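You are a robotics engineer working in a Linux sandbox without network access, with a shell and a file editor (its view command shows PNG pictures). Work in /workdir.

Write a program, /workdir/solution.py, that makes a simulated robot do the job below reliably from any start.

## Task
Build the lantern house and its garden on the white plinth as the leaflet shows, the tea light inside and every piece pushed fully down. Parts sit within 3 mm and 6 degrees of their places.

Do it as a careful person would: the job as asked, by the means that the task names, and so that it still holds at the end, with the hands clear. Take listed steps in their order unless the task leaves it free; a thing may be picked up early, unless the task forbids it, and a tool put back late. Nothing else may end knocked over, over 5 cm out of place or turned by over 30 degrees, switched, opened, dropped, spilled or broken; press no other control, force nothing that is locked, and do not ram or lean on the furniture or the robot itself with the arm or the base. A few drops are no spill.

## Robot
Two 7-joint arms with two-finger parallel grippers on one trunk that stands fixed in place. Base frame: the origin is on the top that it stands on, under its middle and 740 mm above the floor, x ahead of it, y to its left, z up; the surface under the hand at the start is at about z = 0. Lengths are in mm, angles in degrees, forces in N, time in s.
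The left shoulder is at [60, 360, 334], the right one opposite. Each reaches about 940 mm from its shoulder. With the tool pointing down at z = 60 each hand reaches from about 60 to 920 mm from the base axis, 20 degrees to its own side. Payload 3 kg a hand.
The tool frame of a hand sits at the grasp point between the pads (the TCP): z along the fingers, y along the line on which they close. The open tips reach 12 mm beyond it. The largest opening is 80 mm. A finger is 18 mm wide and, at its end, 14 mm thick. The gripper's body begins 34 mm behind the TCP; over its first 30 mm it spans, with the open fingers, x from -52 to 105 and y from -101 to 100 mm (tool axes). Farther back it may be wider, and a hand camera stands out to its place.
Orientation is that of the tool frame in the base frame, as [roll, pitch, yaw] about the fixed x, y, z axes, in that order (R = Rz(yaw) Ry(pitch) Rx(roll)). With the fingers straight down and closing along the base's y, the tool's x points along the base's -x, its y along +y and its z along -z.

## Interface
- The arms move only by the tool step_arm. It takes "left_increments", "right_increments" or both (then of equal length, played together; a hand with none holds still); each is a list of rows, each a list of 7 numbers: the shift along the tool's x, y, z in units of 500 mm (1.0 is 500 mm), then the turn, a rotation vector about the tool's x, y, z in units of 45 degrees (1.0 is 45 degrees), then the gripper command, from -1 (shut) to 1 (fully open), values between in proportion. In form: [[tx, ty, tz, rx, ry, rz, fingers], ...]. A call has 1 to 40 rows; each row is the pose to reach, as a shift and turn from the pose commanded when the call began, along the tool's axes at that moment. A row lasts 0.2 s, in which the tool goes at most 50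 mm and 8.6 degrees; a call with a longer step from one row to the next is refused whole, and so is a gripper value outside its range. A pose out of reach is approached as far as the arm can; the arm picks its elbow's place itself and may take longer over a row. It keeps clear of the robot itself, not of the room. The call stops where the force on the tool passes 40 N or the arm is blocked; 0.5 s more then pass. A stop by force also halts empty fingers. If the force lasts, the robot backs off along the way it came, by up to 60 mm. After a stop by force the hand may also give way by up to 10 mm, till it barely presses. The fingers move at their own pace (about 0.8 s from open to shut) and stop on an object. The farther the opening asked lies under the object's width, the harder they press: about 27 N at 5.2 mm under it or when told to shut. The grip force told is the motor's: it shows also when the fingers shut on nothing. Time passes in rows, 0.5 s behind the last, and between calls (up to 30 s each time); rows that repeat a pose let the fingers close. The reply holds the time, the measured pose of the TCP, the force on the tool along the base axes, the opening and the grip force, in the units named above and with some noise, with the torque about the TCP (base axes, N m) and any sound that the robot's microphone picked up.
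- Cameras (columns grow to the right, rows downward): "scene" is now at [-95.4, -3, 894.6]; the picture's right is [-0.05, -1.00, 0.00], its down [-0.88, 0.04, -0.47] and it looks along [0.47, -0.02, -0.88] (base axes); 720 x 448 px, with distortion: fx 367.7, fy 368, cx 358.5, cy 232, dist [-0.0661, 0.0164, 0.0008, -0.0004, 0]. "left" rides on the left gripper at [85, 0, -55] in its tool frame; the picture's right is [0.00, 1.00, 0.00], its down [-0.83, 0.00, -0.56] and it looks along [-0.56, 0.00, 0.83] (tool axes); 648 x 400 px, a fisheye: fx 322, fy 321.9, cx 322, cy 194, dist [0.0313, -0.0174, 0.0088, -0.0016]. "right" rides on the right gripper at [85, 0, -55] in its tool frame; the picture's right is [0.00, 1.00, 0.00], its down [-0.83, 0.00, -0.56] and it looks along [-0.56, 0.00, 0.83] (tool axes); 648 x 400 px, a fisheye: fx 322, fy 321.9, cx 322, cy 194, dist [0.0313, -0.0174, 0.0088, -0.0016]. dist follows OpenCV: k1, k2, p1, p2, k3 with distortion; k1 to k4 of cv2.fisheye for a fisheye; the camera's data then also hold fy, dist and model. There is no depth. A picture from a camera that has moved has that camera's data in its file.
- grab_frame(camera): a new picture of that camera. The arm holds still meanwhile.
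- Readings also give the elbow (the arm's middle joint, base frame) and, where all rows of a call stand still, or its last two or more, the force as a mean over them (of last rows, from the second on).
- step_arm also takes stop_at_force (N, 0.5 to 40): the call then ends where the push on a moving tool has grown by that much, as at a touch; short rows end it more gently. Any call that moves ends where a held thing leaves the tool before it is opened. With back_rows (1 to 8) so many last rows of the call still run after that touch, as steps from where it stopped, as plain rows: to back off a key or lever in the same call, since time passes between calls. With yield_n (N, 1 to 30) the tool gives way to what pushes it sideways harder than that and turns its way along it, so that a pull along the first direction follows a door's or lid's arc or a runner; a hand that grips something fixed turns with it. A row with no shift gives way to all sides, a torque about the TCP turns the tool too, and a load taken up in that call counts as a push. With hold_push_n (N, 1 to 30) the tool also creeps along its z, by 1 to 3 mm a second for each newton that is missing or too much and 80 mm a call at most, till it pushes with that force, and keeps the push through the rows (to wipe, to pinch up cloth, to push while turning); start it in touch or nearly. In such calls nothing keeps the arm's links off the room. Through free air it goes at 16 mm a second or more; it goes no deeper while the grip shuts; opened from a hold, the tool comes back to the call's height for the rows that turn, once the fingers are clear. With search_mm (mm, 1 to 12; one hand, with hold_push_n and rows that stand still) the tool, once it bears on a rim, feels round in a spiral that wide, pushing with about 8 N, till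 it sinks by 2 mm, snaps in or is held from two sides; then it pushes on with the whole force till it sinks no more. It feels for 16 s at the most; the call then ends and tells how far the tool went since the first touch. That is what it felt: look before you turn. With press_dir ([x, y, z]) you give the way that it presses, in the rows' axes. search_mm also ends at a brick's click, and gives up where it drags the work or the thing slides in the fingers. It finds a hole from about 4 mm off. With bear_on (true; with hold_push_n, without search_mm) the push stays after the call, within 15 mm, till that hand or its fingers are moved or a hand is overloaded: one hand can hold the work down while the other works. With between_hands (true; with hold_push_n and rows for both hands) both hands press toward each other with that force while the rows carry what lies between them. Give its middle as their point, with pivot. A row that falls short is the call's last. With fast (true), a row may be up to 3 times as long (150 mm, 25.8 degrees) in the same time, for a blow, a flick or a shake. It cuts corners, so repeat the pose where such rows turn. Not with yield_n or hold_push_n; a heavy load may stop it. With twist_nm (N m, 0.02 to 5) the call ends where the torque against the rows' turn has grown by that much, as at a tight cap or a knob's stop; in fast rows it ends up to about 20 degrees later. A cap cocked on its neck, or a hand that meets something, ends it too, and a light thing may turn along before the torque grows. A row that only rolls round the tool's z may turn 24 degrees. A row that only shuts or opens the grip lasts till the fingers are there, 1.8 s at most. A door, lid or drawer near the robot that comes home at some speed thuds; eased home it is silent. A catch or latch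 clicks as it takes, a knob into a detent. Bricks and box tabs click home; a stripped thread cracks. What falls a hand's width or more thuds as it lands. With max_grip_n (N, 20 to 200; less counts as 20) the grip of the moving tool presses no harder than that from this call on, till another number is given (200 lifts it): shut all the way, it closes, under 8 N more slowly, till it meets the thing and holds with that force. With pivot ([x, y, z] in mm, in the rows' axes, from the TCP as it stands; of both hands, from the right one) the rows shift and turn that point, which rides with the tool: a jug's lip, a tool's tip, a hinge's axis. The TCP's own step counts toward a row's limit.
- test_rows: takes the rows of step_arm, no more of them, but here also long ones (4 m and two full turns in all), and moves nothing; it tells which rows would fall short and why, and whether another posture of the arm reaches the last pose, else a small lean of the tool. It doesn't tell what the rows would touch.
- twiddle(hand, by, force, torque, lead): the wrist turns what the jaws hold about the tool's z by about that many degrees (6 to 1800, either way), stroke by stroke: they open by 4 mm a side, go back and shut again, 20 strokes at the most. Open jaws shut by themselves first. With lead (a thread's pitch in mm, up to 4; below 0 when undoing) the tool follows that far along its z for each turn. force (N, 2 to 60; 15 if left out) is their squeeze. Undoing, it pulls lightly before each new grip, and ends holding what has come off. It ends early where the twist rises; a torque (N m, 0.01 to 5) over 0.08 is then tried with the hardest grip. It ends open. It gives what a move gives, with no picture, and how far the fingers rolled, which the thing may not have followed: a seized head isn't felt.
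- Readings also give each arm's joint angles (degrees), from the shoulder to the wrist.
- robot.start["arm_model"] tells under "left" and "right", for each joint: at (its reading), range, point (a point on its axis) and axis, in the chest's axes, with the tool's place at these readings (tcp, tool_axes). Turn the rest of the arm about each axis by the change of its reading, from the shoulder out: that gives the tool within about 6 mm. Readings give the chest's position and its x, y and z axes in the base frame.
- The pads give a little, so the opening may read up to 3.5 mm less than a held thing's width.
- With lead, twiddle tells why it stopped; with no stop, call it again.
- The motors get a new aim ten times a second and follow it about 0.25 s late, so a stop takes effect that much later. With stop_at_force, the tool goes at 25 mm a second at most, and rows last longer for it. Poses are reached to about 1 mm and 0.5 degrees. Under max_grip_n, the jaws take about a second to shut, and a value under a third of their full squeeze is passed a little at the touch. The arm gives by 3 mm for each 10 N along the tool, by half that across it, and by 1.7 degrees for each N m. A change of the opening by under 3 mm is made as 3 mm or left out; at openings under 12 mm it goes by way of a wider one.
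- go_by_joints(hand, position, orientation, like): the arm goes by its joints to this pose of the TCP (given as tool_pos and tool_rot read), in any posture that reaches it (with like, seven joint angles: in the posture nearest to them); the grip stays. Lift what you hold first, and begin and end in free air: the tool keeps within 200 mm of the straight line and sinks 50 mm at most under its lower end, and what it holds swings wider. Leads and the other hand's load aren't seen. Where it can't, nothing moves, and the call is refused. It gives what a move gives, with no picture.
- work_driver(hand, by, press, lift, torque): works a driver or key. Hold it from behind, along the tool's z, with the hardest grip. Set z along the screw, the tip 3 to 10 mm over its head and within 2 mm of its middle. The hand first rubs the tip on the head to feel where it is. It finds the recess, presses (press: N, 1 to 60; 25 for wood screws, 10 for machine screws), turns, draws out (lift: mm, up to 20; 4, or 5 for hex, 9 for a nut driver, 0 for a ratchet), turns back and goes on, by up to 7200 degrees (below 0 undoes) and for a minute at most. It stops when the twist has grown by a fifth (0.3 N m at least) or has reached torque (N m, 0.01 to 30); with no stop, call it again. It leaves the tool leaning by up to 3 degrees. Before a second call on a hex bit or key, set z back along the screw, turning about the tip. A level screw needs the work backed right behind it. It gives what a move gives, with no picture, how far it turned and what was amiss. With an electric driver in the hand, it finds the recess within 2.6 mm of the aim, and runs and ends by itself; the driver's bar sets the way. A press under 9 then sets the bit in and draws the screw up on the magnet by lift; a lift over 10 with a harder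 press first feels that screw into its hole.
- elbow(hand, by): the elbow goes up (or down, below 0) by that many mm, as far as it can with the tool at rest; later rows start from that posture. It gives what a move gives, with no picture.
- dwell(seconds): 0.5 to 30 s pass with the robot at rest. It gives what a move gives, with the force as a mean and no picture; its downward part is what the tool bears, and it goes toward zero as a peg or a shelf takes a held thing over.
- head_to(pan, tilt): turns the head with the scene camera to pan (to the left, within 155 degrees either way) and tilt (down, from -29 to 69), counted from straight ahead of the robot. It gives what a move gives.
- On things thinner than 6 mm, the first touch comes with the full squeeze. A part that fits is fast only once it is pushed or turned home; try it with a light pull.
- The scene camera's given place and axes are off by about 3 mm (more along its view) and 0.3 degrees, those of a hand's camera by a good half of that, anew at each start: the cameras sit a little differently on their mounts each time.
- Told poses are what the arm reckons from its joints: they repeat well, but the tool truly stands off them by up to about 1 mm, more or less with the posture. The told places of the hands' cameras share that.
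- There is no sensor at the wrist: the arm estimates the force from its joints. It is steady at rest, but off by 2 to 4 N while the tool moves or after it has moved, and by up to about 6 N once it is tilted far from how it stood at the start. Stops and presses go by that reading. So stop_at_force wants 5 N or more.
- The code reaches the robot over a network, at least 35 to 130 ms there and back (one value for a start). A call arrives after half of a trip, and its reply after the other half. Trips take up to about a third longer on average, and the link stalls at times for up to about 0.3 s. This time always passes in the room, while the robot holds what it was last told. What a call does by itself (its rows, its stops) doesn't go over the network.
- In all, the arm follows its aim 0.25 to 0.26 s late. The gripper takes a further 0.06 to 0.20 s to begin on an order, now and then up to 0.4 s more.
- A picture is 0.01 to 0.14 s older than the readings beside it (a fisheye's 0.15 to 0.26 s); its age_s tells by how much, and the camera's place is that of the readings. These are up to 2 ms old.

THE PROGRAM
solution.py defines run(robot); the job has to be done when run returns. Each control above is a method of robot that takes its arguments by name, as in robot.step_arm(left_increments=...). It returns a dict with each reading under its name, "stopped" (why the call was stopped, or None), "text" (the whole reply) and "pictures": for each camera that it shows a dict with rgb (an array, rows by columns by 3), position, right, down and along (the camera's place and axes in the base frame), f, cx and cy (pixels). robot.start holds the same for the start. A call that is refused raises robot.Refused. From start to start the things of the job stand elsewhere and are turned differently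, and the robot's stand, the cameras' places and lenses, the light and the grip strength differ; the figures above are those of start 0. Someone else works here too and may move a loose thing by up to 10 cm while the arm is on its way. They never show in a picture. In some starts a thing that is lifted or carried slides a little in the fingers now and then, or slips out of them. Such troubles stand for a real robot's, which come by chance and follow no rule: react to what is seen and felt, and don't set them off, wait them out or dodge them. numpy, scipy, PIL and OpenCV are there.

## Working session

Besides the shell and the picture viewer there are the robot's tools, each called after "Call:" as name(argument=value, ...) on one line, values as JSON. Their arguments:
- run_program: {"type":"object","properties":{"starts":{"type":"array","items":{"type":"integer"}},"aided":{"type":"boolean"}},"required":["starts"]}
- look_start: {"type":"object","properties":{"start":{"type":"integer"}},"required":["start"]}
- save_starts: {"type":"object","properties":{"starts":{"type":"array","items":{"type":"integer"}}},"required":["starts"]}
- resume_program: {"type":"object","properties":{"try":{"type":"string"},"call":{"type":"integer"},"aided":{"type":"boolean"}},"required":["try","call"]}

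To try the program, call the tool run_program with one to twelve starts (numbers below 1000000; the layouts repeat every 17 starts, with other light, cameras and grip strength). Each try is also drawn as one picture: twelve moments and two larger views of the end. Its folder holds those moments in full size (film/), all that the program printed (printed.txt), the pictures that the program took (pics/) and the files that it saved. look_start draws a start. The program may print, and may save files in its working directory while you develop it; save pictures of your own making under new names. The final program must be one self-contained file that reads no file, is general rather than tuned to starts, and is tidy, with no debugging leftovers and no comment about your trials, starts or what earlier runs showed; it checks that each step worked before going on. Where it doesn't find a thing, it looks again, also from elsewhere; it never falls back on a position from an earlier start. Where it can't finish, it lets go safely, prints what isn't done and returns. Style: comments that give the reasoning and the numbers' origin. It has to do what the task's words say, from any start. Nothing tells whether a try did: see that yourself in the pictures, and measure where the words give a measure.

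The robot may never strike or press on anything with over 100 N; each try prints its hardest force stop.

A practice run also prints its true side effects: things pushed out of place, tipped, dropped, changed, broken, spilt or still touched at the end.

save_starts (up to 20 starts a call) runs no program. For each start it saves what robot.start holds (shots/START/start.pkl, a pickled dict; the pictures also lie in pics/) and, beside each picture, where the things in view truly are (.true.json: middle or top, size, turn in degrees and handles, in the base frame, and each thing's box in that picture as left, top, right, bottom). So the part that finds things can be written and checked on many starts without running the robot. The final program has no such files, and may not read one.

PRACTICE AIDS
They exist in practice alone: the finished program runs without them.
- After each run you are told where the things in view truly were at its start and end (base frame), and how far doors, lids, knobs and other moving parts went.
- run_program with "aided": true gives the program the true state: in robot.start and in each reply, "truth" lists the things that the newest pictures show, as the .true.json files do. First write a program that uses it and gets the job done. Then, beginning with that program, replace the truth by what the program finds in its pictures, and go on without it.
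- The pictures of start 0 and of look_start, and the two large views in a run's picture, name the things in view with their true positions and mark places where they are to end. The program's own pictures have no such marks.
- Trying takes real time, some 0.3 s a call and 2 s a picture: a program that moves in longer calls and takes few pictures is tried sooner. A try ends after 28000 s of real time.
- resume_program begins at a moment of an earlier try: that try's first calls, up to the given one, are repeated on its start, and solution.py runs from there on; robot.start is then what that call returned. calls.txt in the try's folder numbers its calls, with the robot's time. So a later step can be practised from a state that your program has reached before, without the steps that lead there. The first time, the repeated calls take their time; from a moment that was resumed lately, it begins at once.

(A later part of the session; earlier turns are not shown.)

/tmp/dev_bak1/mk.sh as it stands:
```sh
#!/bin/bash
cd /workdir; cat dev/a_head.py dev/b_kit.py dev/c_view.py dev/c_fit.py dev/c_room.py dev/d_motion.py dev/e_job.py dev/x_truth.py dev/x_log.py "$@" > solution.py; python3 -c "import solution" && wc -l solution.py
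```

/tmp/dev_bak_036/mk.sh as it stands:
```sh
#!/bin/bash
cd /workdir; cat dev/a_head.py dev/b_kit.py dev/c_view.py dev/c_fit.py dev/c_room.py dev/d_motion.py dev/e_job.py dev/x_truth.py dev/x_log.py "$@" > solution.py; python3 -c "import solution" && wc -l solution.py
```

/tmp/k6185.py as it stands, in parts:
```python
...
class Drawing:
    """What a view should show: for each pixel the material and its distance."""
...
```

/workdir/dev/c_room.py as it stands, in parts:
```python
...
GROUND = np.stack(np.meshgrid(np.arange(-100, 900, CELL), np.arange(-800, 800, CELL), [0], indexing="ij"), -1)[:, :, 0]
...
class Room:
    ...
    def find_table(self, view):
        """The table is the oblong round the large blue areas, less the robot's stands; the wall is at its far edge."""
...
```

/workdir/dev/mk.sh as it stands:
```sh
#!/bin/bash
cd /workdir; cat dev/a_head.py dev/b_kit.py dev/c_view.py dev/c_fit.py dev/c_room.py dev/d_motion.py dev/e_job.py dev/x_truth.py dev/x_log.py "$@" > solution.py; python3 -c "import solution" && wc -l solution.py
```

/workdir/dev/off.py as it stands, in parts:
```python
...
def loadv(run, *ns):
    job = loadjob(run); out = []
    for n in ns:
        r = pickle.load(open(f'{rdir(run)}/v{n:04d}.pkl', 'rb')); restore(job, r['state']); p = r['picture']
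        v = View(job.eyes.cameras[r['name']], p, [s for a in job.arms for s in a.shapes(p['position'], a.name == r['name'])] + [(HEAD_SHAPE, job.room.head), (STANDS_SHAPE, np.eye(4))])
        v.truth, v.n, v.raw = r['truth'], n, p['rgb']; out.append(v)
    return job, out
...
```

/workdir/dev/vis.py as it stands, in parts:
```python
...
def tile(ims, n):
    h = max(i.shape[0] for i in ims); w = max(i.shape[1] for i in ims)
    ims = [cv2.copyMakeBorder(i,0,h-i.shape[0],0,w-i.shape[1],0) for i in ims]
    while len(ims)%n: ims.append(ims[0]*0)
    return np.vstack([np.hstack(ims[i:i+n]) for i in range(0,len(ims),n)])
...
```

```bash
cd /workdir; cat dev/x_truth.py dev/x_log.py dev/x_drop.py dev/L.sh dev/o.sh; cat dev/off.py
```

```text
TRUE = {'house plinth': (PLINTH, 11, 0), 'battery tea light': (TEA_LIGHT, 19, 0), 'door gable': (DOOR, 54, 0), 'window gable': (WINDOW, 54, 0),
        'side wall': (WALL, 28, 0), 'dark fir half': (DARK_FIR, 39, 0), 'pale fir half': (PALE_FIR, 40, 0), 'picket fence': (FENCE, 20, 0),
        'house roof': (ROOF, 32.5, 90), 'brick chimney': (CHIMNEY, 22, 90), 'wooden snowman': (SNOWMAN, 34, 0)}
def true_poses(truth):
    out = []
    for t in truth:
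        if t['name'] == 'parts board': k, h, y = BOARDS[0 if t['centre'][1] > 0 else 1][0], 10, 90
        elif 'leaflet' in t['name']:
            out.append((LEAFLET, pose(*t['centre'][:2], 0, yaw=t['yaw'] + 90) @ pose(-96), 0, np.array(t['centre']))); continue
        elif t['name'] in TRUE: k, h, y = TRUE[t['name']]
        else: continue
        out.append((k, pose(*t['centre'], yaw=t['yaw'] + y) @ pose(z=-h), t['tilt'], np.array(t['centre'])))
    return out
def mid_of(t):
    h = [h for k, h, _ in TRUE.values() if k is t.kind]
    return spot(t.pose, [0, 0, h[0]]) if h else t.centre


# ---- development logging (not part of the final program)
import sys, pickle, time, traceback, functools
np.set_printoptions(precision=1, suppress=True, linewidth=200)
def vs(v): return f'[s{v.seen:.2f} c{v.colour:.2f} g{v.gain:.2f} e{v.edges:.2f}]'
class Spy:
    def __init__(s, robot): s.r, s.n, s.start, s.Refused, s.truth = robot, 0, robot.start, robot.Refused, []
    def __getattr__(s, name):
        def f(**k):
            s.n += 1
            try: rep = getattr(s.r, name)(**k)
            except s.r.Refused as e: print(f'    #{s.n} REFUSED {name}: {e}'); raise
            if name == 'grab_frame':
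                new = rep.get('truth') or []
                s.truth = new + [t for t in s.truth if t['name'] not in {x['name'] for x in new}]
            else:
                ex = [l[:110] for l in rep['text'].split('\n') if l and not l.startswith(('left_', 'right_', 'chest', 'head', 'time', 'stops so')) and 'joints allow' not in l]
                if ex and name != 'dwell' and 'every row is' not in ex[0] and 'as much as was asked' not in ex[0] or any('sound' in l or 'heard' in l for l in ex): print(f'    #{s.n} {name}', ex)
            return rep
        return f
def terr(t, truth):
    c = [x for x in true_poses(truth or []) if x[0] is t.kind]
    if t.pose is None or not c: return ''
    mid = spot(t.pose, [96, 0, 133]) if t.kind is LEAFLET else mid_of(t)
    k, T, tilt, cen = min(c, key=lambda x: norm(x[3] - mid))
    per = 360 / t.kind.turns; dy = (heading(t.pose) - heading(T) + per / 2) % per - per / 2
    return f'TRUE d {mid - cen} tilt {tilt}' + (f' dyaw {dy:.1f}' if tilt < 30 and per > 40 else '')
def where(t): return 'lost' if t.pose is None else f'{t.centre} yaw {heading(t.pose):.0f} lean {lean(t.pose):.0f}'
def state(job):
    things = job.room.bases + job.room.parts; ix = lambda t: None if t is None else things.index(t)
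    return dict(things=[(t.pose, ix(t.base), t.place, t.held) for t in things], wall=job.room.wall, table=np.packbits(job.room.table), floor=job.room.floor, head=job.room.head,
                cams={k: (c.correction, c.doubt, c.gains) for k, c in job.eyes.cameras.items()},
                arms=[(ix(a.load), a.hold, a.grip_width, a.opening, a.mount) for a in job.arms], reply={k: v for k, v in job.arms[0].reply.items() if k not in ('pictures', 'truth')})
def restore(job, s):
    things = job.room.bases + job.room.parts
    for t, (p, b, pl, h) in zip(things, s['things']):
        t.pose, t.base, t.place, t.held = p, None if b is None else things[b], pl, h
        if b == 0: t.place = min((st for _, st in STEPS), key=lambda st: np.abs(st - pl).max())
    job.room.head = s.get('head', np.eye(4))
    job.room.wall, job.room.floor = s['wall'], s['floor']; job.room.table = np.unpackbits(s['table']).reshape(job.room.table.shape) > 0
    top = cv2.fillConvexPoly(np.zeros(job.room.table.shape, np.uint8), np.int32(cv2.boxPoints(cv2.minAreaRect(cv2.findNonZero(np.uint8(job.room.table)))).round()), 1)
    job.room.inland = CELL * cv2.distanceTransform(np.pad(top, 1), cv2.DIST_L2, 5)[1:-1, 1:-1]
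    for outline in STANDS: cv2.fillPoly(top, [np.int32(cells(np.array(outline))[::-1]).T.copy()], 0)
    job.room.table = top > 0
    for k, v in s['cams'].items(): c = job.eyes.cameras[k]; c.correction, c.doubt, c.gains = v
    for a, (l, *v) in zip(job.arms, s['arms']): a.load = None if l is None else things[l]; a.hold, a.grip_width, a.opening, a.mount = v
def after(cls, name):
    def deco(g):
        f = getattr(cls, name) if cls else globals()[name]
        def w(*a, **k):
            t0 = time.process_time()
            try: r = f(*a, **k)
            except Trouble as e: g(e, time.process_time() - t0, *a, **k); raise
            g(r, time.process_time() - t0, *a, **k); return r
        setattr(cls, name, w) if cls else globals().__setitem__(name, w)
    return deco
J = []
def instrument(save=True):
    @after(Job, '__init__')
    def _(r, dt, s, robot): J[:] = [s]
    @after(View, '__init__')
    def _(r, dt, s, cam, pic, robot):
        s.n = J[0].robot.n
        if save: pickle.dump(dict(name=cam.name, picture=pic, truth=J[0].robot.truth, state=state(J[0])), open(f'v{s.n:04d}.pkl', 'wb'))
    @after(Room, 'locate')
    def _(r, dt, s, t, views, anywhere=False):
        if anywhere or not r.good or not (t in s.bases or t.base):
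            print(f'  locate{"*" * anywhere} {t.name} {[v.n for v in views]} {r.good}', vs(s.results[0][1]) if s.results else '', where(t), terr(t, J[0].robot.truth), np.array([x[0] for x in s.results[:3]]), f'{dt:.1f}s')
    @after(Eyes, 'calibrate')
    def _(r, dt, s, views): print('  calib', [between(np.eye(4), c.correction) * [1, 1, 1, 10, 10, 10] for c in s.cameras.values()], terr(s.room.plinth, J[0].robot.truth))
    @after(Eyes, 'aim')
    def _(r, dt, s, arm, *a, **k):
        if r is not True and r is not np.True_ or dt > 4: print('  aim', arm.name, r, f'{dt:.1f}s')
    f0 = Eyes.measure_hold
    def mh(s, arm, views, *a, **k):
        h = arm.hold
        try: f0(s, arm, views, *a, **k)
        finally: print(f'  hold {arm.load.name} {[v.n for v in views]}', vs(s.verdict), between(np.eye(4), inverse(arm.tool) @ arm.load.pose @ inverse(h)), 'w', arm.width, terr(arm.load, J[0].robot.truth))
    Eyes.measure_hold = mh
    @after(None, 'plan_pick')
    def _(r, dt, arms, part, seat): print(f'  plan {r.cost:.1f}', r.arm and (r.arm.name, r.width, r.opening, round(lean(r.hold @ DOWN)), len(r.goals)), f'{dt:.1f}s')
    @after(Job, 'take')
    def _(r, dt, s, way, part): print(f'  #{s.robot.n} take w {way.arm.width}', vs(s.last) if isinstance(s.last, Verdict) else '')
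    @after(Room, 'sits')
    def _(r, dt, s, part, views): print(f'  {"confirm" if part.base is s.plinth else "locate"} {part.name} {[v.n for v in views]} {r}', vs(s.last[0]), s.last[1], f'{s.last[2]:.1f}', terr(part, J[0].robot.truth))
    @after(Room, 'stays')
    def _(r, dt, s, t, views): r or print(f'  ALARM {t.name} {[v.n for v in views]}', terr(t, J[0].robot.truth))
    @after(None, 'ways_to_pass')
    def _(r, dt, *a): print(f'  pass {r[1].cost:.1f}', r[1].arm and (r[1].arm.name, r[0].goals[0][:3, 3], r[1].width, round(lean(r[1].hold @ DOWN))), f'{dt:.1f}s')
    @after(None, 'plan_shove')
    def _(r, dt, *a): print(f'  #{J[0].robot.n} shove {r.cost:.1f}', r.arm and (r.arm.name, r.goals[-3][:3, 3], r.goals[-1][:3, 3]), f'{dt:.1f}s')
    @after(Job, 'set_down')
    def _(r, dt, s, arm): print(f'  #{s.robot.n} set down at', arm.tool[:3, 3], r)
    f1, f2, f3 = Job.insert, Arm.follow, Job.step
    def ins(s, arm, goal, *a):
        arm.goal = goal; r = f1(s, arm, goal, *a); arm.goal = None; return r
    def fol(s, goals, **o):
        r = f2(s, goals, **o)
        if getattr(s, 'goal', None) is not None: print(f'      #{s.robot.n}', {k[:6]: v for k, v in o.items() if k != 'press_dir'}, between(s.goal, s.tool), 'f', s.force, 't', s.reply['time'])
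        return r
    def stp(s):
        kind = s.open_steps()[0][0]
        print(f'== #{s.robot.n} {kind.name} t={s.arms[0].reply["time"]} cpu={time.process_time():.0f}', flush=True)
        if save: pickle.dump(state(s), open(f's{s.robot.n:04d}.pkl', 'wb'))
        return f3(s)
    Job.insert, Arm.follow, Job.step = ins, fol, stp
real_run = run
def run(robot):
    out = sys.stdout; sys.stdout = open('log.txt', 'w', buffering=1)
    instrument(); spy = Spy(robot)
    pickle.dump(robot.start, open('start.pkl', 'wb'))
    try: globals().get('experiment', real_run)(spy)
    except Exception: print(traceback.format_exc().strip())
    sys.stdout = out
    lines = open('log.txt').read().split('\n')
    print('\n'.join([l[17:80].replace('arm did not arrive ', '') for l in dict.fromkeys(lines[:-2]) if l.startswith('Trying')][:8] + [l[:120] for l in lines[-2:]]))

def experiment(robot):
    """Dev only: lets parts fall on purpose, to practise finding and retaking them."""
    rnd = np.random.default_rng(int(abs(robot.start['left_tool_pos'][0] * 1e3 + robot.start['pictures']['scene']['f'] * 1e5)))
    go, fate = Arm.go, {}
    def dropping(s, posture):
        t = s.load
        if t is not None and fate.setdefault(t, rnd.random() < 0.25) and apart(s.tool, s.chain.tools(posture)[0])[0] > 60:
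            fate[t] = False
            go(s, s.posture + rnd.uniform(0.05, 1) * (posture - s.posture))
            s.fingers(s.width + 25); s.follow([s.tool] * 3); s.fingers(0)
            print(f'  #{robot.n} DROP {t.name} at', s.tool[:3, 3])
            return 'dropped ' + t.name
        return go(s, posture)
    Arm.go = dropping
    real_run(robot)
#!/bin/bash
# L.sh run [from-regex] [n] : log without insertion rows
grep -v "^      #" /workdir/runs/$1/log.txt | sed -n "/${2:-.}/,\$p" | cut -c1-170 | head -${3:-60}
#!/bin/bash
# run an offline script with the library in front
cd /workdir; f=/tmp/k$$.py; cat dev/a_head.py dev/b_kit.py dev/c_view.py dev/c_fit.py dev/c_room.py dev/d_motion.py $(ls dev/e_job.py 2>/dev/null) dev/off.py dev/x_truth.py $1 > $f; shift; OMP_NUM_THREADS=1 OPENBLAS_NUM_THREADS=1 python3 $f "$@"; rm $f
# offline helpers (dev only)
import pickle, sys, glob, time, os
sys.path.insert(0, '/workdir/dev')
from vis import tile
np.set_printoptions(precision=2, suppress=True, linewidth=200)
class FakeRobot:
    def __init__(s, start): s.start = start
def setup(n):
    start = pickle.load(open(f'/workdir/shots/{n}/start.pkl', 'rb'))
    room = Room(); L, R = Arm(FakeRobot(start), 'left', room), Arm(FakeRobot(start), 'right', room); L.other, R.other = R, L
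    return room, (L, R), {k: Camera(k, p) for k, p in start['pictures'].items()}
def getview(f, arms, cams):
    r = pickle.load(open(f, 'rb')); (nm, p), = r['pictures'].items()
    for a in arms: a.read(r['last'])
    v = View(cams[nm], p, [s for a in arms for s in a.shapes(p['position'], a.name == nm)]); v.truth = r.get('truth'); return v
def overlay(v, room, things=None, scale=1, box=None):
    things = room.known() if things is None else [t for t in things if t.pose is not None]
    im = cv2.resize(np.clip(255 * (v.rgb / 255) ** 0.8, 0, 255).astype(np.uint8)[..., ::-1], None, fx=scale, fy=scale, interpolation=cv2.INTER_CUBIC)
    d = Drawing(v, room, room.known())
    for t in things:
        e = Edges(t, d, 2)
        for p, o, c in zip(e.pixel, e.offset, e.clarity):
            q = (p + 0.5) * scale - 0.5
            cv2.circle(im, tuple(np.int32(q.round()).tolist()), 0 if scale < 3 else 1, (0, 255, 0) if c > 0.5 and abs(o) < 1 else (255, 0, 255), -1)
    if box:
        c = (v.project(things[0].centre[None])[0] * scale).astype(int); im = cv2.getRectSubPix(im, (box, box), (float(c[0]), float(c[1])))
    return im
def terr(t, truth):
    c = [x for x in true_poses(truth) if x[0] is t.kind]
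    if t.pose is None or not c: return 'none'
    mid = spot(t.pose, [96, 0, 133]) if t.kind is LEAFLET else mid_of(t)
    k, T, tilt, cen = min(c, key=lambda x: norm(x[3] - mid))
    per = 360 / t.kind.turns; dy = (heading(t.pose) - heading(T) + per / 2) % per - per / 2
    return f'd {mid - cen} tilt {lean(t.pose):.1f}/{tilt}' + (f' yaw {dy:.1f}' if tilt < 30 and per > 40 else '')
def vs(v): return f'[s{v.seen:.2f} c{v.colour:.2f} g{v.gain:.2f} e{v.edges:.2f}]'
def calib(n):
    room, arms, cams = setup(n)
    v = getview(f'runs/015_start{n}/scene.pkl', arms, cams)
    v.truth = [t for f in glob.glob(f'runs/015_start{n}/*.pkl') for t in pickle.load(open(f,'rb'))['truth']]
    room.find_table(v)
    for t in room.bases[:3]: room.find(t,[v])
    V=[getview(f, arms, cams) for f in sorted(glob.glob(f'runs/015_start{n}/[lr][345].pkl'))]
    B=[b for b in room.bases[:3] if b.pose is not None]
    for S in (B[:1],B[:1]):
        adjust(room.backdrops(V+[v],S),{P:(P.pose,ON_TABLE) for P in S},{**{c:c.doubt for c in cams.values()},**{w:np.array([.5,.5,.5,.05,.05,.05]) for w in V}})
        for b in B: room.carry_riders(b)
    for c in cams.values(): c.doubt=c.doubt*0.4
    return room, arms, cams, v, V
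PAL=np.array([(128,128,128),(255,255,255),(100,170,220),(255,255,255),(220,180,120),(60,30,0),(140,80,30),(200,0,0),(0,0,255),(255,255,0),(0,90,0),(0,220,0),(255,120,80),(255,0,120),(0,0,0)],np.uint8)[:,::-1]
def closeup(v, room, t, size=320):
    c=v.project(t.centre[None])[0]; r=t.shape.radius*v.camera.focal[0]/norm(t.centre-v.eye)*1.15; k=size/2/r
    M=np.array([[k,0,size/2-k*c[0]],[0,k,size/2-k*c[1]]])
    im=cv2.warpAffine(np.clip(255*(v.rgb/255)**0.7,0,255).astype(np.uint8)[...,::-1],M,(size,size),flags=cv2.INTER_CUBIC)
    d=Drawing(v,room,room.known()); e=Edges(t,d,2)
    for p,o,cl in zip(e.pixel,e.offset,e.clarity):
        cv2.circle(im,tuple(np.int32((M@[*p,1]).round()).tolist()),1,(0,255,0) if cl>.5 and abs(o)<1 else (255,0,255),-1)
    m=v.match.copy(); m[...,:2]=0
    lab=(PAL[m.argmax(-1)]*m.max(-1)[...,None]+(1-m.max(-1)[...,None])*128).astype(np.uint8)
    return im, cv2.warpAffine(lab,M,(size,size),flags=cv2.INTER_NEAREST)

def restore(job, s):
    things = job.room.bases + job.room.parts
    for t, (p, b, pl, h) in zip(things, s['things']):
        t.pose, t.base, t.place, t.held = p, None if b is None else things[b], pl, h
        if b == 0: t.place = min((st for _, st in STEPS), key=lambda st: np.abs(st - pl).max())
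    job.room.head = s.get('head', np.eye(4))
    job.room.wall, job.room.floor = s['wall'], s['floor']; job.room.table = np.unpackbits(s['table']).reshape(job.room.table.shape) > 0
    top = cv2.fillConvexPoly(np.zeros(job.room.table.shape, np.uint8), np.int32(cv2.boxPoints(cv2.minAreaRect(cv2.findNonZero(np.uint8(job.room.table)))).round()), 1)
    job.room.inland = CELL * cv2.distanceTransform(np.pad(top, 1), cv2.DIST_L2, 5)[1:-1, 1:-1]
    for outline in STANDS: cv2.fillPoly(top, [np.int32(cells(np.array(outline))[::-1]).T.copy()], 0)
    job.room.table = top > 0
    for k, v in s['cams'].items(): c = job.eyes.cameras[k]; c.correction, c.doubt, c.gains = v
    for a, (l, *v) in zip(job.arms, s['arms']): a.load = None if l is None else things[l]; a.hold, a.grip_width, a.opening, a.mount = v
    for a in job.arms: a.read(s['reply'])
JOBS = {}
def rdir(run): return run if '/' in run else glob.glob(f'/workdir/runs/{run}')[0]
def loadjob(run):
    if run not in JOBS: JOBS[run] = Job(FakeRobot(pickle.load(open(rdir(run) + '/start.pkl', 'rb'))))
    return JOBS[run]
def loadv(run, *ns):
    job = loadjob(run); out = []
    for n in ns:
        r = pickle.load(open(f'{rdir(run)}/v{n:04d}.pkl', 'rb')); restore(job, r['state']); p = r['picture']
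        v = View(job.eyes.cameras[r['name']], p, [s for a in job.arms for s in a.shapes(p['position'], a.name == r['name'])] + [(HEAD_SHAPE, job.room.head), (STANDS_SHAPE, np.eye(4))])
        v.truth, v.n, v.raw = r['truth'], n, p['rgb']; out.append(v)
    return job, out
def loads(run, n):
    job = loadjob(run); restore(job, pickle.load(open(f'{rdir(run)}/s{n:04d}.pkl', 'rb'))); return job
def part(job, kind, i=0): return [t for t in job.room.parts if t.kind is kind][i]
def truepose(t, truth):
    c = [x for x in true_poses(truth) if x[0] is t.kind]
    return min(c, key=lambda x: 0 if t.pose is None else norm(x[3] - t.centre))[1]
import re
def samples(name, runs, whats=('locate', 'hold', 'confirm'), per=8):
    out = []
    for run in [r for a in runs for r in sorted(glob.glob('/workdir/runs/' + a))]:
        ns = []
        for line in open(run + '/log.txt'):
            m = re.match(r'  (locate|hold|confirm) ([a-z ]+) \[([\d, ]+)\]', line)
            if m and m[2] == name and m[1] in whats and 'False' not in line: ns += [n for n in eval('[' + m[3] + ']') if n not in ns]
        for n in ns[:per]:
            job, (v,) = loadv(run, n); room = job.room
            if not v.camera.fisheye: continue
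            c = [t for t in room.parts if t.name == name and t.base is not room.plinth and t.pose is not None]
            if not c: continue
            t = min(c, key=lambda t: norm(v.project(t.centre[None])[0] - v.camera.middle) - 300 * t.held)
            tr = [x for x in true_poses(v.truth) if x[0] is t.kind and norm(x[3] - t.centre) < 10 and x[2] < 2]
            if not tr: continue
            u = Thing(t.kind); u.pose = min((tr[0][1] @ w for w in t.kind.twins()), key=lambda p: apart(p, t.pose)[1])
            v.camera = copy.copy(v.camera)
            out.append((u, room.backdrops([v], [t])[0], run[-12:], n))
    return out
def fit_shape(make, p, data, rounds=(3, 2, 1.5, 1.5)):
    names = list(p); x = np.array([p[k] for k in names], float)
    first = [u.pose for u, *_ in data]; st = [np.zeros(6) for _ in data]
    prior = np.diag(np.array([.6, .6, .6, .4, .4, .5]) ** -2.)
    for reach in rounds:
        S = make(**dict(zip(names, x))); tree = cKDTree(S.edge_point); D = []
        for i in range(len(x)):
            for h in (1e-3, -1e-3):
                E = make(**dict(zip(names, x + h * np.eye(len(x))[i]))).edge_point
                if E.shape == S.edge_point.shape and np.abs(E - S.edge_point).max() < .1: break
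            D.append((E - S.edge_point) / h)
        D = np.array(D); H, g, keep = np.eye(len(x)) * .5, np.zeros(len(x)), []
        for (u, b, *_), s in zip(data, st):
            u.shape = S; e = Edges(u, b.with_things([u]), reach); m, P, sl = e.misses()
            w = 4 * e.weight * e.clarity / (1 + (m / (reach / 2.5)) ** 2) ** 1.5; w /= 1 + w.sum() / 320
            c = u.centre; A = np.c_[sl, np.radians(np.cross(P - c, sl))]
            B = ((D[:, tree.query(e.point)[1]] @ u.pose[:3, :3].T) * sl).sum(-1).T
            prior = np.diag(np.array(getattr(u, 'prior', [.6, .6, .6, .4, .4, .5])) ** -2.)
            AA, AB, Am = (A.T * w) @ A + prior, (A.T * w) @ B, (A.T * w) @ m - prior @ s
            H += (B.T * w) @ B - AB.T @ np.linalg.solve(AA, AB); g += (B.T * w) @ m - AB.T @ np.linalg.solve(AA, Am); keep.append((AA, AB, Am))
        d = np.linalg.solve(H, g); x += d
        for (u, *_), s, f, (AA, AB, Am) in zip(data, st, first, keep):
            s += np.linalg.solve(AA, Am - AB @ d); C = pose(*spot(f, S.centre)); u.pose = C @ twist(s) @ inverse(C) @ f
    print(len(data), 'views;', ', '.join(f'{k} {p[k]}->{v:.2f}({s:.2f})' for k, v, s in zip(names, x, np.sqrt(np.diag(inverse(H))))))
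    print('  mean offs', np.mean(st, 0), 'rms', np.std(st, 0), 'edges', np.mean([judge(u, [b]).edges for u, b, *_ in data]).round(3))
def show(data, size=400, n=4, file='/tmp/a.png'):
    ims = []
    for u, b, *r in data:
        v = b.view; c = v.project(u.centre[None])[0]; k = size / 2 / (u.shape.radius * v.camera.focal[0] / norm(u.centre - v.eye) * 1.1)
        M = np.array([[k, 0, size / 2 - k * c[0]], [0, k, size / 2 - k * c[1]]])
        im = cv2.warpAffine(np.clip(255 * (v.rgb / 255) ** 0.7, 0, 255).astype(np.uint8)[..., ::-1], M, (size, size), flags=cv2.INTER_CUBIC)
        e = Edges(u, b.with_things([u]), 2)
        for q, o, cl in zip(e.pixel, e.offset, e.clarity): cv2.circle(im, tuple(np.int32((M @ [*q, 1]).round()).tolist()), 1, (0, 255, 0) if cl > .5 and abs(o) < 1 else (255, 0, 255), -1)
        cv2.putText(im, ' '.join(map(str, r)), (4, 14), 0, .45, (0, 255, 255), 1); ims.append(im)
    cv2.imwrite(file, tile(ims, n))
```

```bash
cd /workdir; cat dev/t_sim.py; (time dev/o.sh dev/t_sim.py '[5,9]') > /tmp/sim1.txt 2>&1 & (time dev/o.sh dev/t_sim.py '[15,6]') > /tmp/sim2.txt 2>&1; wait; cat /tmp/sim1.txt /tmp/sim2.txt | cut -c1-260
```

```text
# planning-only simulation: the robot teleports, vision is perfect
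import json, types
class Tele:
    class Refused(Exception): pass
    def __init__(s, start): s.start = start; s.r = {k: v for k, v in start.items() if k != 'pictures'}; s.expect = 0; s.deg = 0
    def put(s, a, q):
        T = a.chain.tools(q)[0]; s.r = dict(s.r, stopped=None); s.deg += np.abs(q - a.posture).max() * (a.load is not None)
        s.r.update({a.name + '_tool_pos': T[:3, 3], a.name + '_tool_rot': Rotation.from_matrix(T[:3, :3]).as_euler('xyz', degrees=True), a.name + '_joint angles': q}); return s.r
    def go_by_joints(s, hand, position, orientation, like): return s.put(s.arms[hand], np.array(like))
    def test_rows(s, **k): return dict(text='')
    def head_to(s, **k): return dict(s.r, stopped=None)
    def step_arm(s, **k):
        a = s.arms['left' if 'left_increments' in k else 'right']; rows = k[a.name + '_increments']; q = a.posture[None]
        for r in rows[::-4][::-1]: q = a.chain.solve(a.tool @ twist(np.array(r[:6]) * [500, 500, 500, 45, 45, 45]), q, 10)[0]
        s.put(a, q[0]); o = (rows[-1][6] + 1) * 40; s.r[a.name + '_width'] = o if o > 0 else a.width if a.load is not None else s.expect; return s.r
def layout(n, rnd=None):
    start = pickle.load(open(f'/workdir/shots/{n}/start.pkl', 'rb')); R = Tele(start); job = Job(R); R.arms = {a.name: a for a in job.arms}; room = job.room
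    L = pickle.load(open('/workdir/dev/layouts.pkl', 'rb'))
    if n not in L: return None
    for t, p in zip(room.bases + room.parts[-4:], L[n][:4] + L[n][-4:]): t.pose = p
    for b, (_, H) in zip(room.boards, BOARDS):
        if b.pose is None: print('no board', n); return None
        room.carry_riders(b)
    for t in room.parts[-4:]:
        if t.pose is None: t.pose = pose(200, 120, 0); print('missing', t.name, n)
    room.floor, room.wall = 0, room.leaflet.centre[0] + 130
    room.table &= (GROUND[..., 0] < room.wall) & (GROUND[..., 0] > -60) & (np.abs(GROUND[..., 1] - room.leaflet.centre[1]) < 610)
    room.inland = CELL * cv2.distanceTransform(np.pad(np.uint8(room.table), 1), cv2.DIST_L2, 5)[1:-1, 1:-1]
    if rnd is not None:
        P = room.plinth; tree = cKDTree(np.vstack([t.points for t in room.known([P])] + [FEET, HEAD])); first = P.pose
        for _ in range(500):
            P.pose = pose(rnd.uniform(225, 350), first[1, 3] + rnd.uniform(-60, 60), 0, yaw=rnd.uniform(0, 360))
            if tree.query(P.points)[0].min() > 15: break
    for a in job.arms: a.read(R.put(a, a.parked))
    return job
good = Verdict(1, 1, 1, 1)
Eyes.look = lambda s, *names: [types.SimpleNamespace(eye=(s.arms[n == 'right'].tool @ s.arms[n == 'right'].mount)[:3, 3]) for n in names]
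Eyes.measure_hold = Eyes.survey = lambda *a: None
Room.sits = lambda s, part, views: s.carry_riders(part.base) or True
Room.backdrops = Room.remeasure = Room.stays = lambda *a, **k: True
Room.locate = judge = lambda *a, **k: good
LOG = []
def wrap(cls, name, g):
    f = getattr(cls, name) if cls else globals()[name]
    def w(*a, **k): return g(f, *a, **k)
    setattr(cls, name, w) if cls else globals().__setitem__(name, w)
def _(f, s, way, part): s.robot.expect = way.width - .5; return f(s, way, part)
wrap(Job, 'take', _)
def _(f, arms, part, seat): w = f(arms, part, seat); LOG.append(f'{part.name[:4]}{w.arm.name[0].upper() if w.arm else ""}{w.cost:.0f}'); return w
wrap(None, 'plan_pick', _)
def _(f, s, arm, points, ranges, *a, **k):
    r = f(s, arm, points, ranges, *a, **k)
    if not r and arm.other.load is not None: LOG.append('BLIND')
    return r
wrap(Eyes, 'aim', _)
for nm in ('pass_on', 'set_down', 'shove'): wrap(Job, nm, lambda f, *a, nm=nm: LOG.append(nm.upper()) or f(*a))
wrap(None, 'way_by_trees', lambda f, *a: LOG.append('~') or f(*a))
wrap(Eyes, 'turn_head', lambda f, s, pan: pan and LOG.append('H') or f(s, pan))
def simulate(job, tries=3, left=0):
    LOG.clear()
    while len(job.open_steps()) > left:
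        kind, seat = job.open_steps()[0]
        for i in range(tries):
            try: job.step(); break
            except Trouble as e: LOG.append(f'<{e}>')
        else:
            LOG.append('FAIL')
            for a in job.arms:
                if a.load is not None: a.forget_load()
                a.read(job.robot.put(a, a.parked))
            t = min([p for p in job.room.parts if p.kind is kind and p.base is not job.room.plinth], key=lambda p: p.base is not None)
            t.base, t.place = job.room.plinth, seat; job.room.carry_riders(t.base)
    return ' '.join(x for x in LOG if not re.fullmatch(r'.{4}[LR]\d', x))
if __name__ == '__main__' and len(sys.argv) > 1:
    for n in eval(sys.argv[1]):
        job = layout(n % 17, np.random.default_rng(n) if n >= 17 else None)
        if job is None: continue
        t0 = time.time(); P = job.room.plinth.pose; s = simulate(job)
        print(n, P[:2, 3].round(), round(heading(P)), f'{time.time() - t0:.0f}s', s, flush=True)
5 [305.  58.] -161 114s tea R24 PASS_ON ~ pickL13 ~ ~ pickL10
9 [280. 101.] -145 118s tea L10 ~ sideL14 ~ ~ pickR14 ~ snowR20 ~

real	3m52.733s
user	3m49.881s
sys	0m0.506s
15 [297.  81.] -88 101s tea L18 ~ sideR56 PASS_ON PASS_ON ~ ~ pickR12
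6 [287.  27.] -167 118s tea R11 ~ ~ ~ ~ pickR11 ~ ~ ~

real	3m39.988s
user	3m36.511s
sys	0m0.957s
```

```bash
cd /workdir; cat > /tmp/tt.py <<'E'
ims=[]
for run in sorted(glob.glob('runs/036_*'))+sorted(glob.glob('runs/032_*'))[:2]:
    f=sorted(glob.glob(run+'/v*.pkl'))[0]; n=int(f[-8:-4])
    job,(v,)=loadv(run,n); room=Room()
    room.find_table(v)
    pts=GROUND[room.table]
    print(run, pts.min(0)[:2], pts.max(0)[:2], room.wall)
    d=Drawing(v,room,[]); m=np.uint8(d.material==2)
    im=np.clip(v.rgb,0,255).astype(np.uint8)[...,::-1].copy()
    cs,_=cv2.findContours(m,cv2.RETR_LIST,cv2.CHAIN_APPROX_NONE); cv2.drawContours(im,cs,-1,(0,0,255),1)
    ims.append(cv2.resize(im,None,fx=.62,fy=.62,interpolation=cv2.INTER_AREA))
cv2.imwrite('/tmp/a.png',tile(ims[:9],3))
E
dev/o.sh /tmp/tt.py
```

```text
runs/036_start68 [ -56 -568] [744 648] 744
runs/036_start69 [ -60 -616] [756 600] 752
runs/036_start70 [-100 -664] [692 548] 692
runs/036_start73 [ -60 -556] [736 648] 736
runs/036_start74 [-100 -560] [688 652] 688
runs/036_start75 [ -60 -716] [748 496] 744
runs/036_start78 [-100 -708] [692 500] 692
runs/036_start79 [ -60 -608] [744 608] 744
runs/036_start80 [ -60 -712] [748 516] 748
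runs/036_start84 [ -56 -616] [744 600] 744
runs/032_start51 [ -64 -556] [732 644] 732
runs/032_start53 [-100 -656] [696 552] 696
```

View /tmp/a.png

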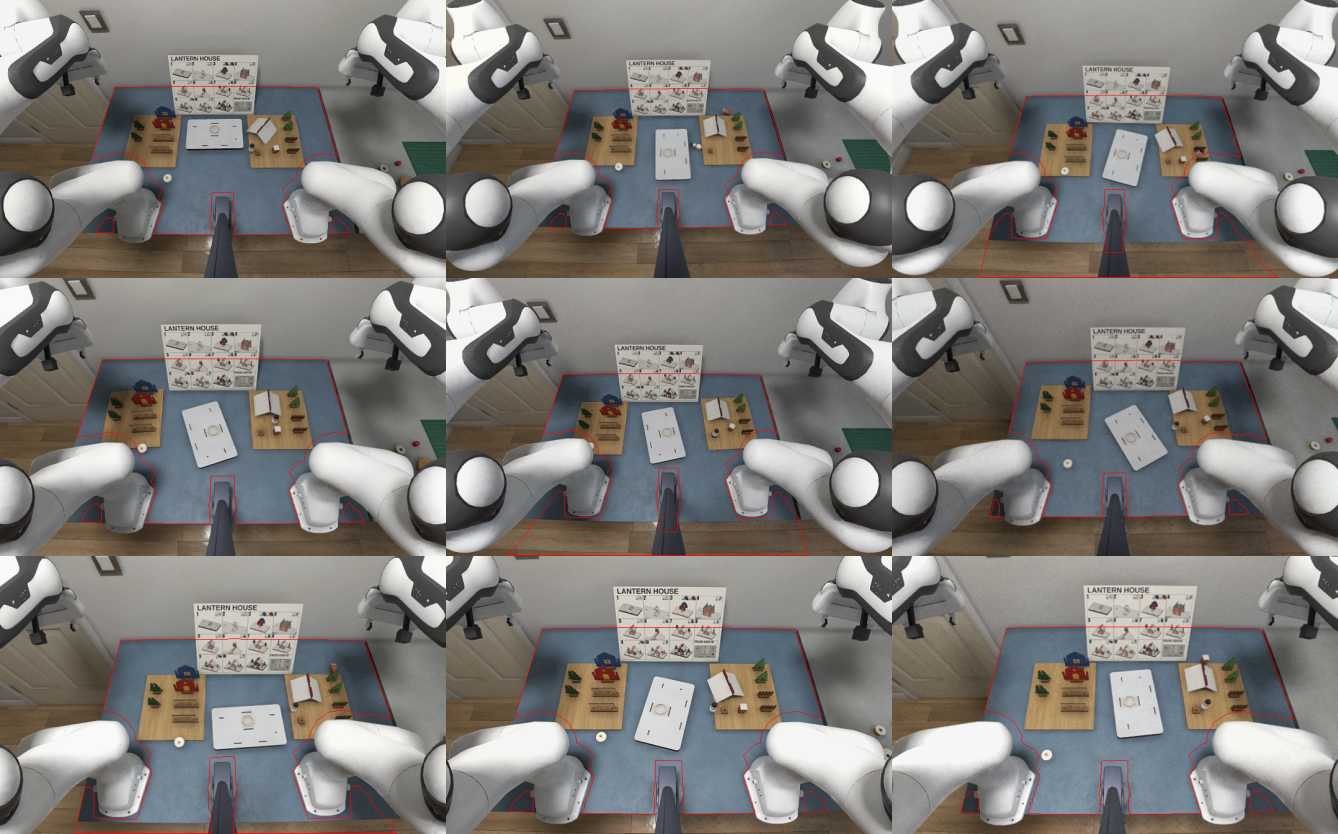

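```bash
cd /workdir; dev/mk.sh; cp -r dev /tmp/dev_bak_041; df -h /workdir | tail -1; du -sh runs
```

```text
2385 solution.py
/dev/vda        252G   11G   71G  14% /
9.1G	runs
```

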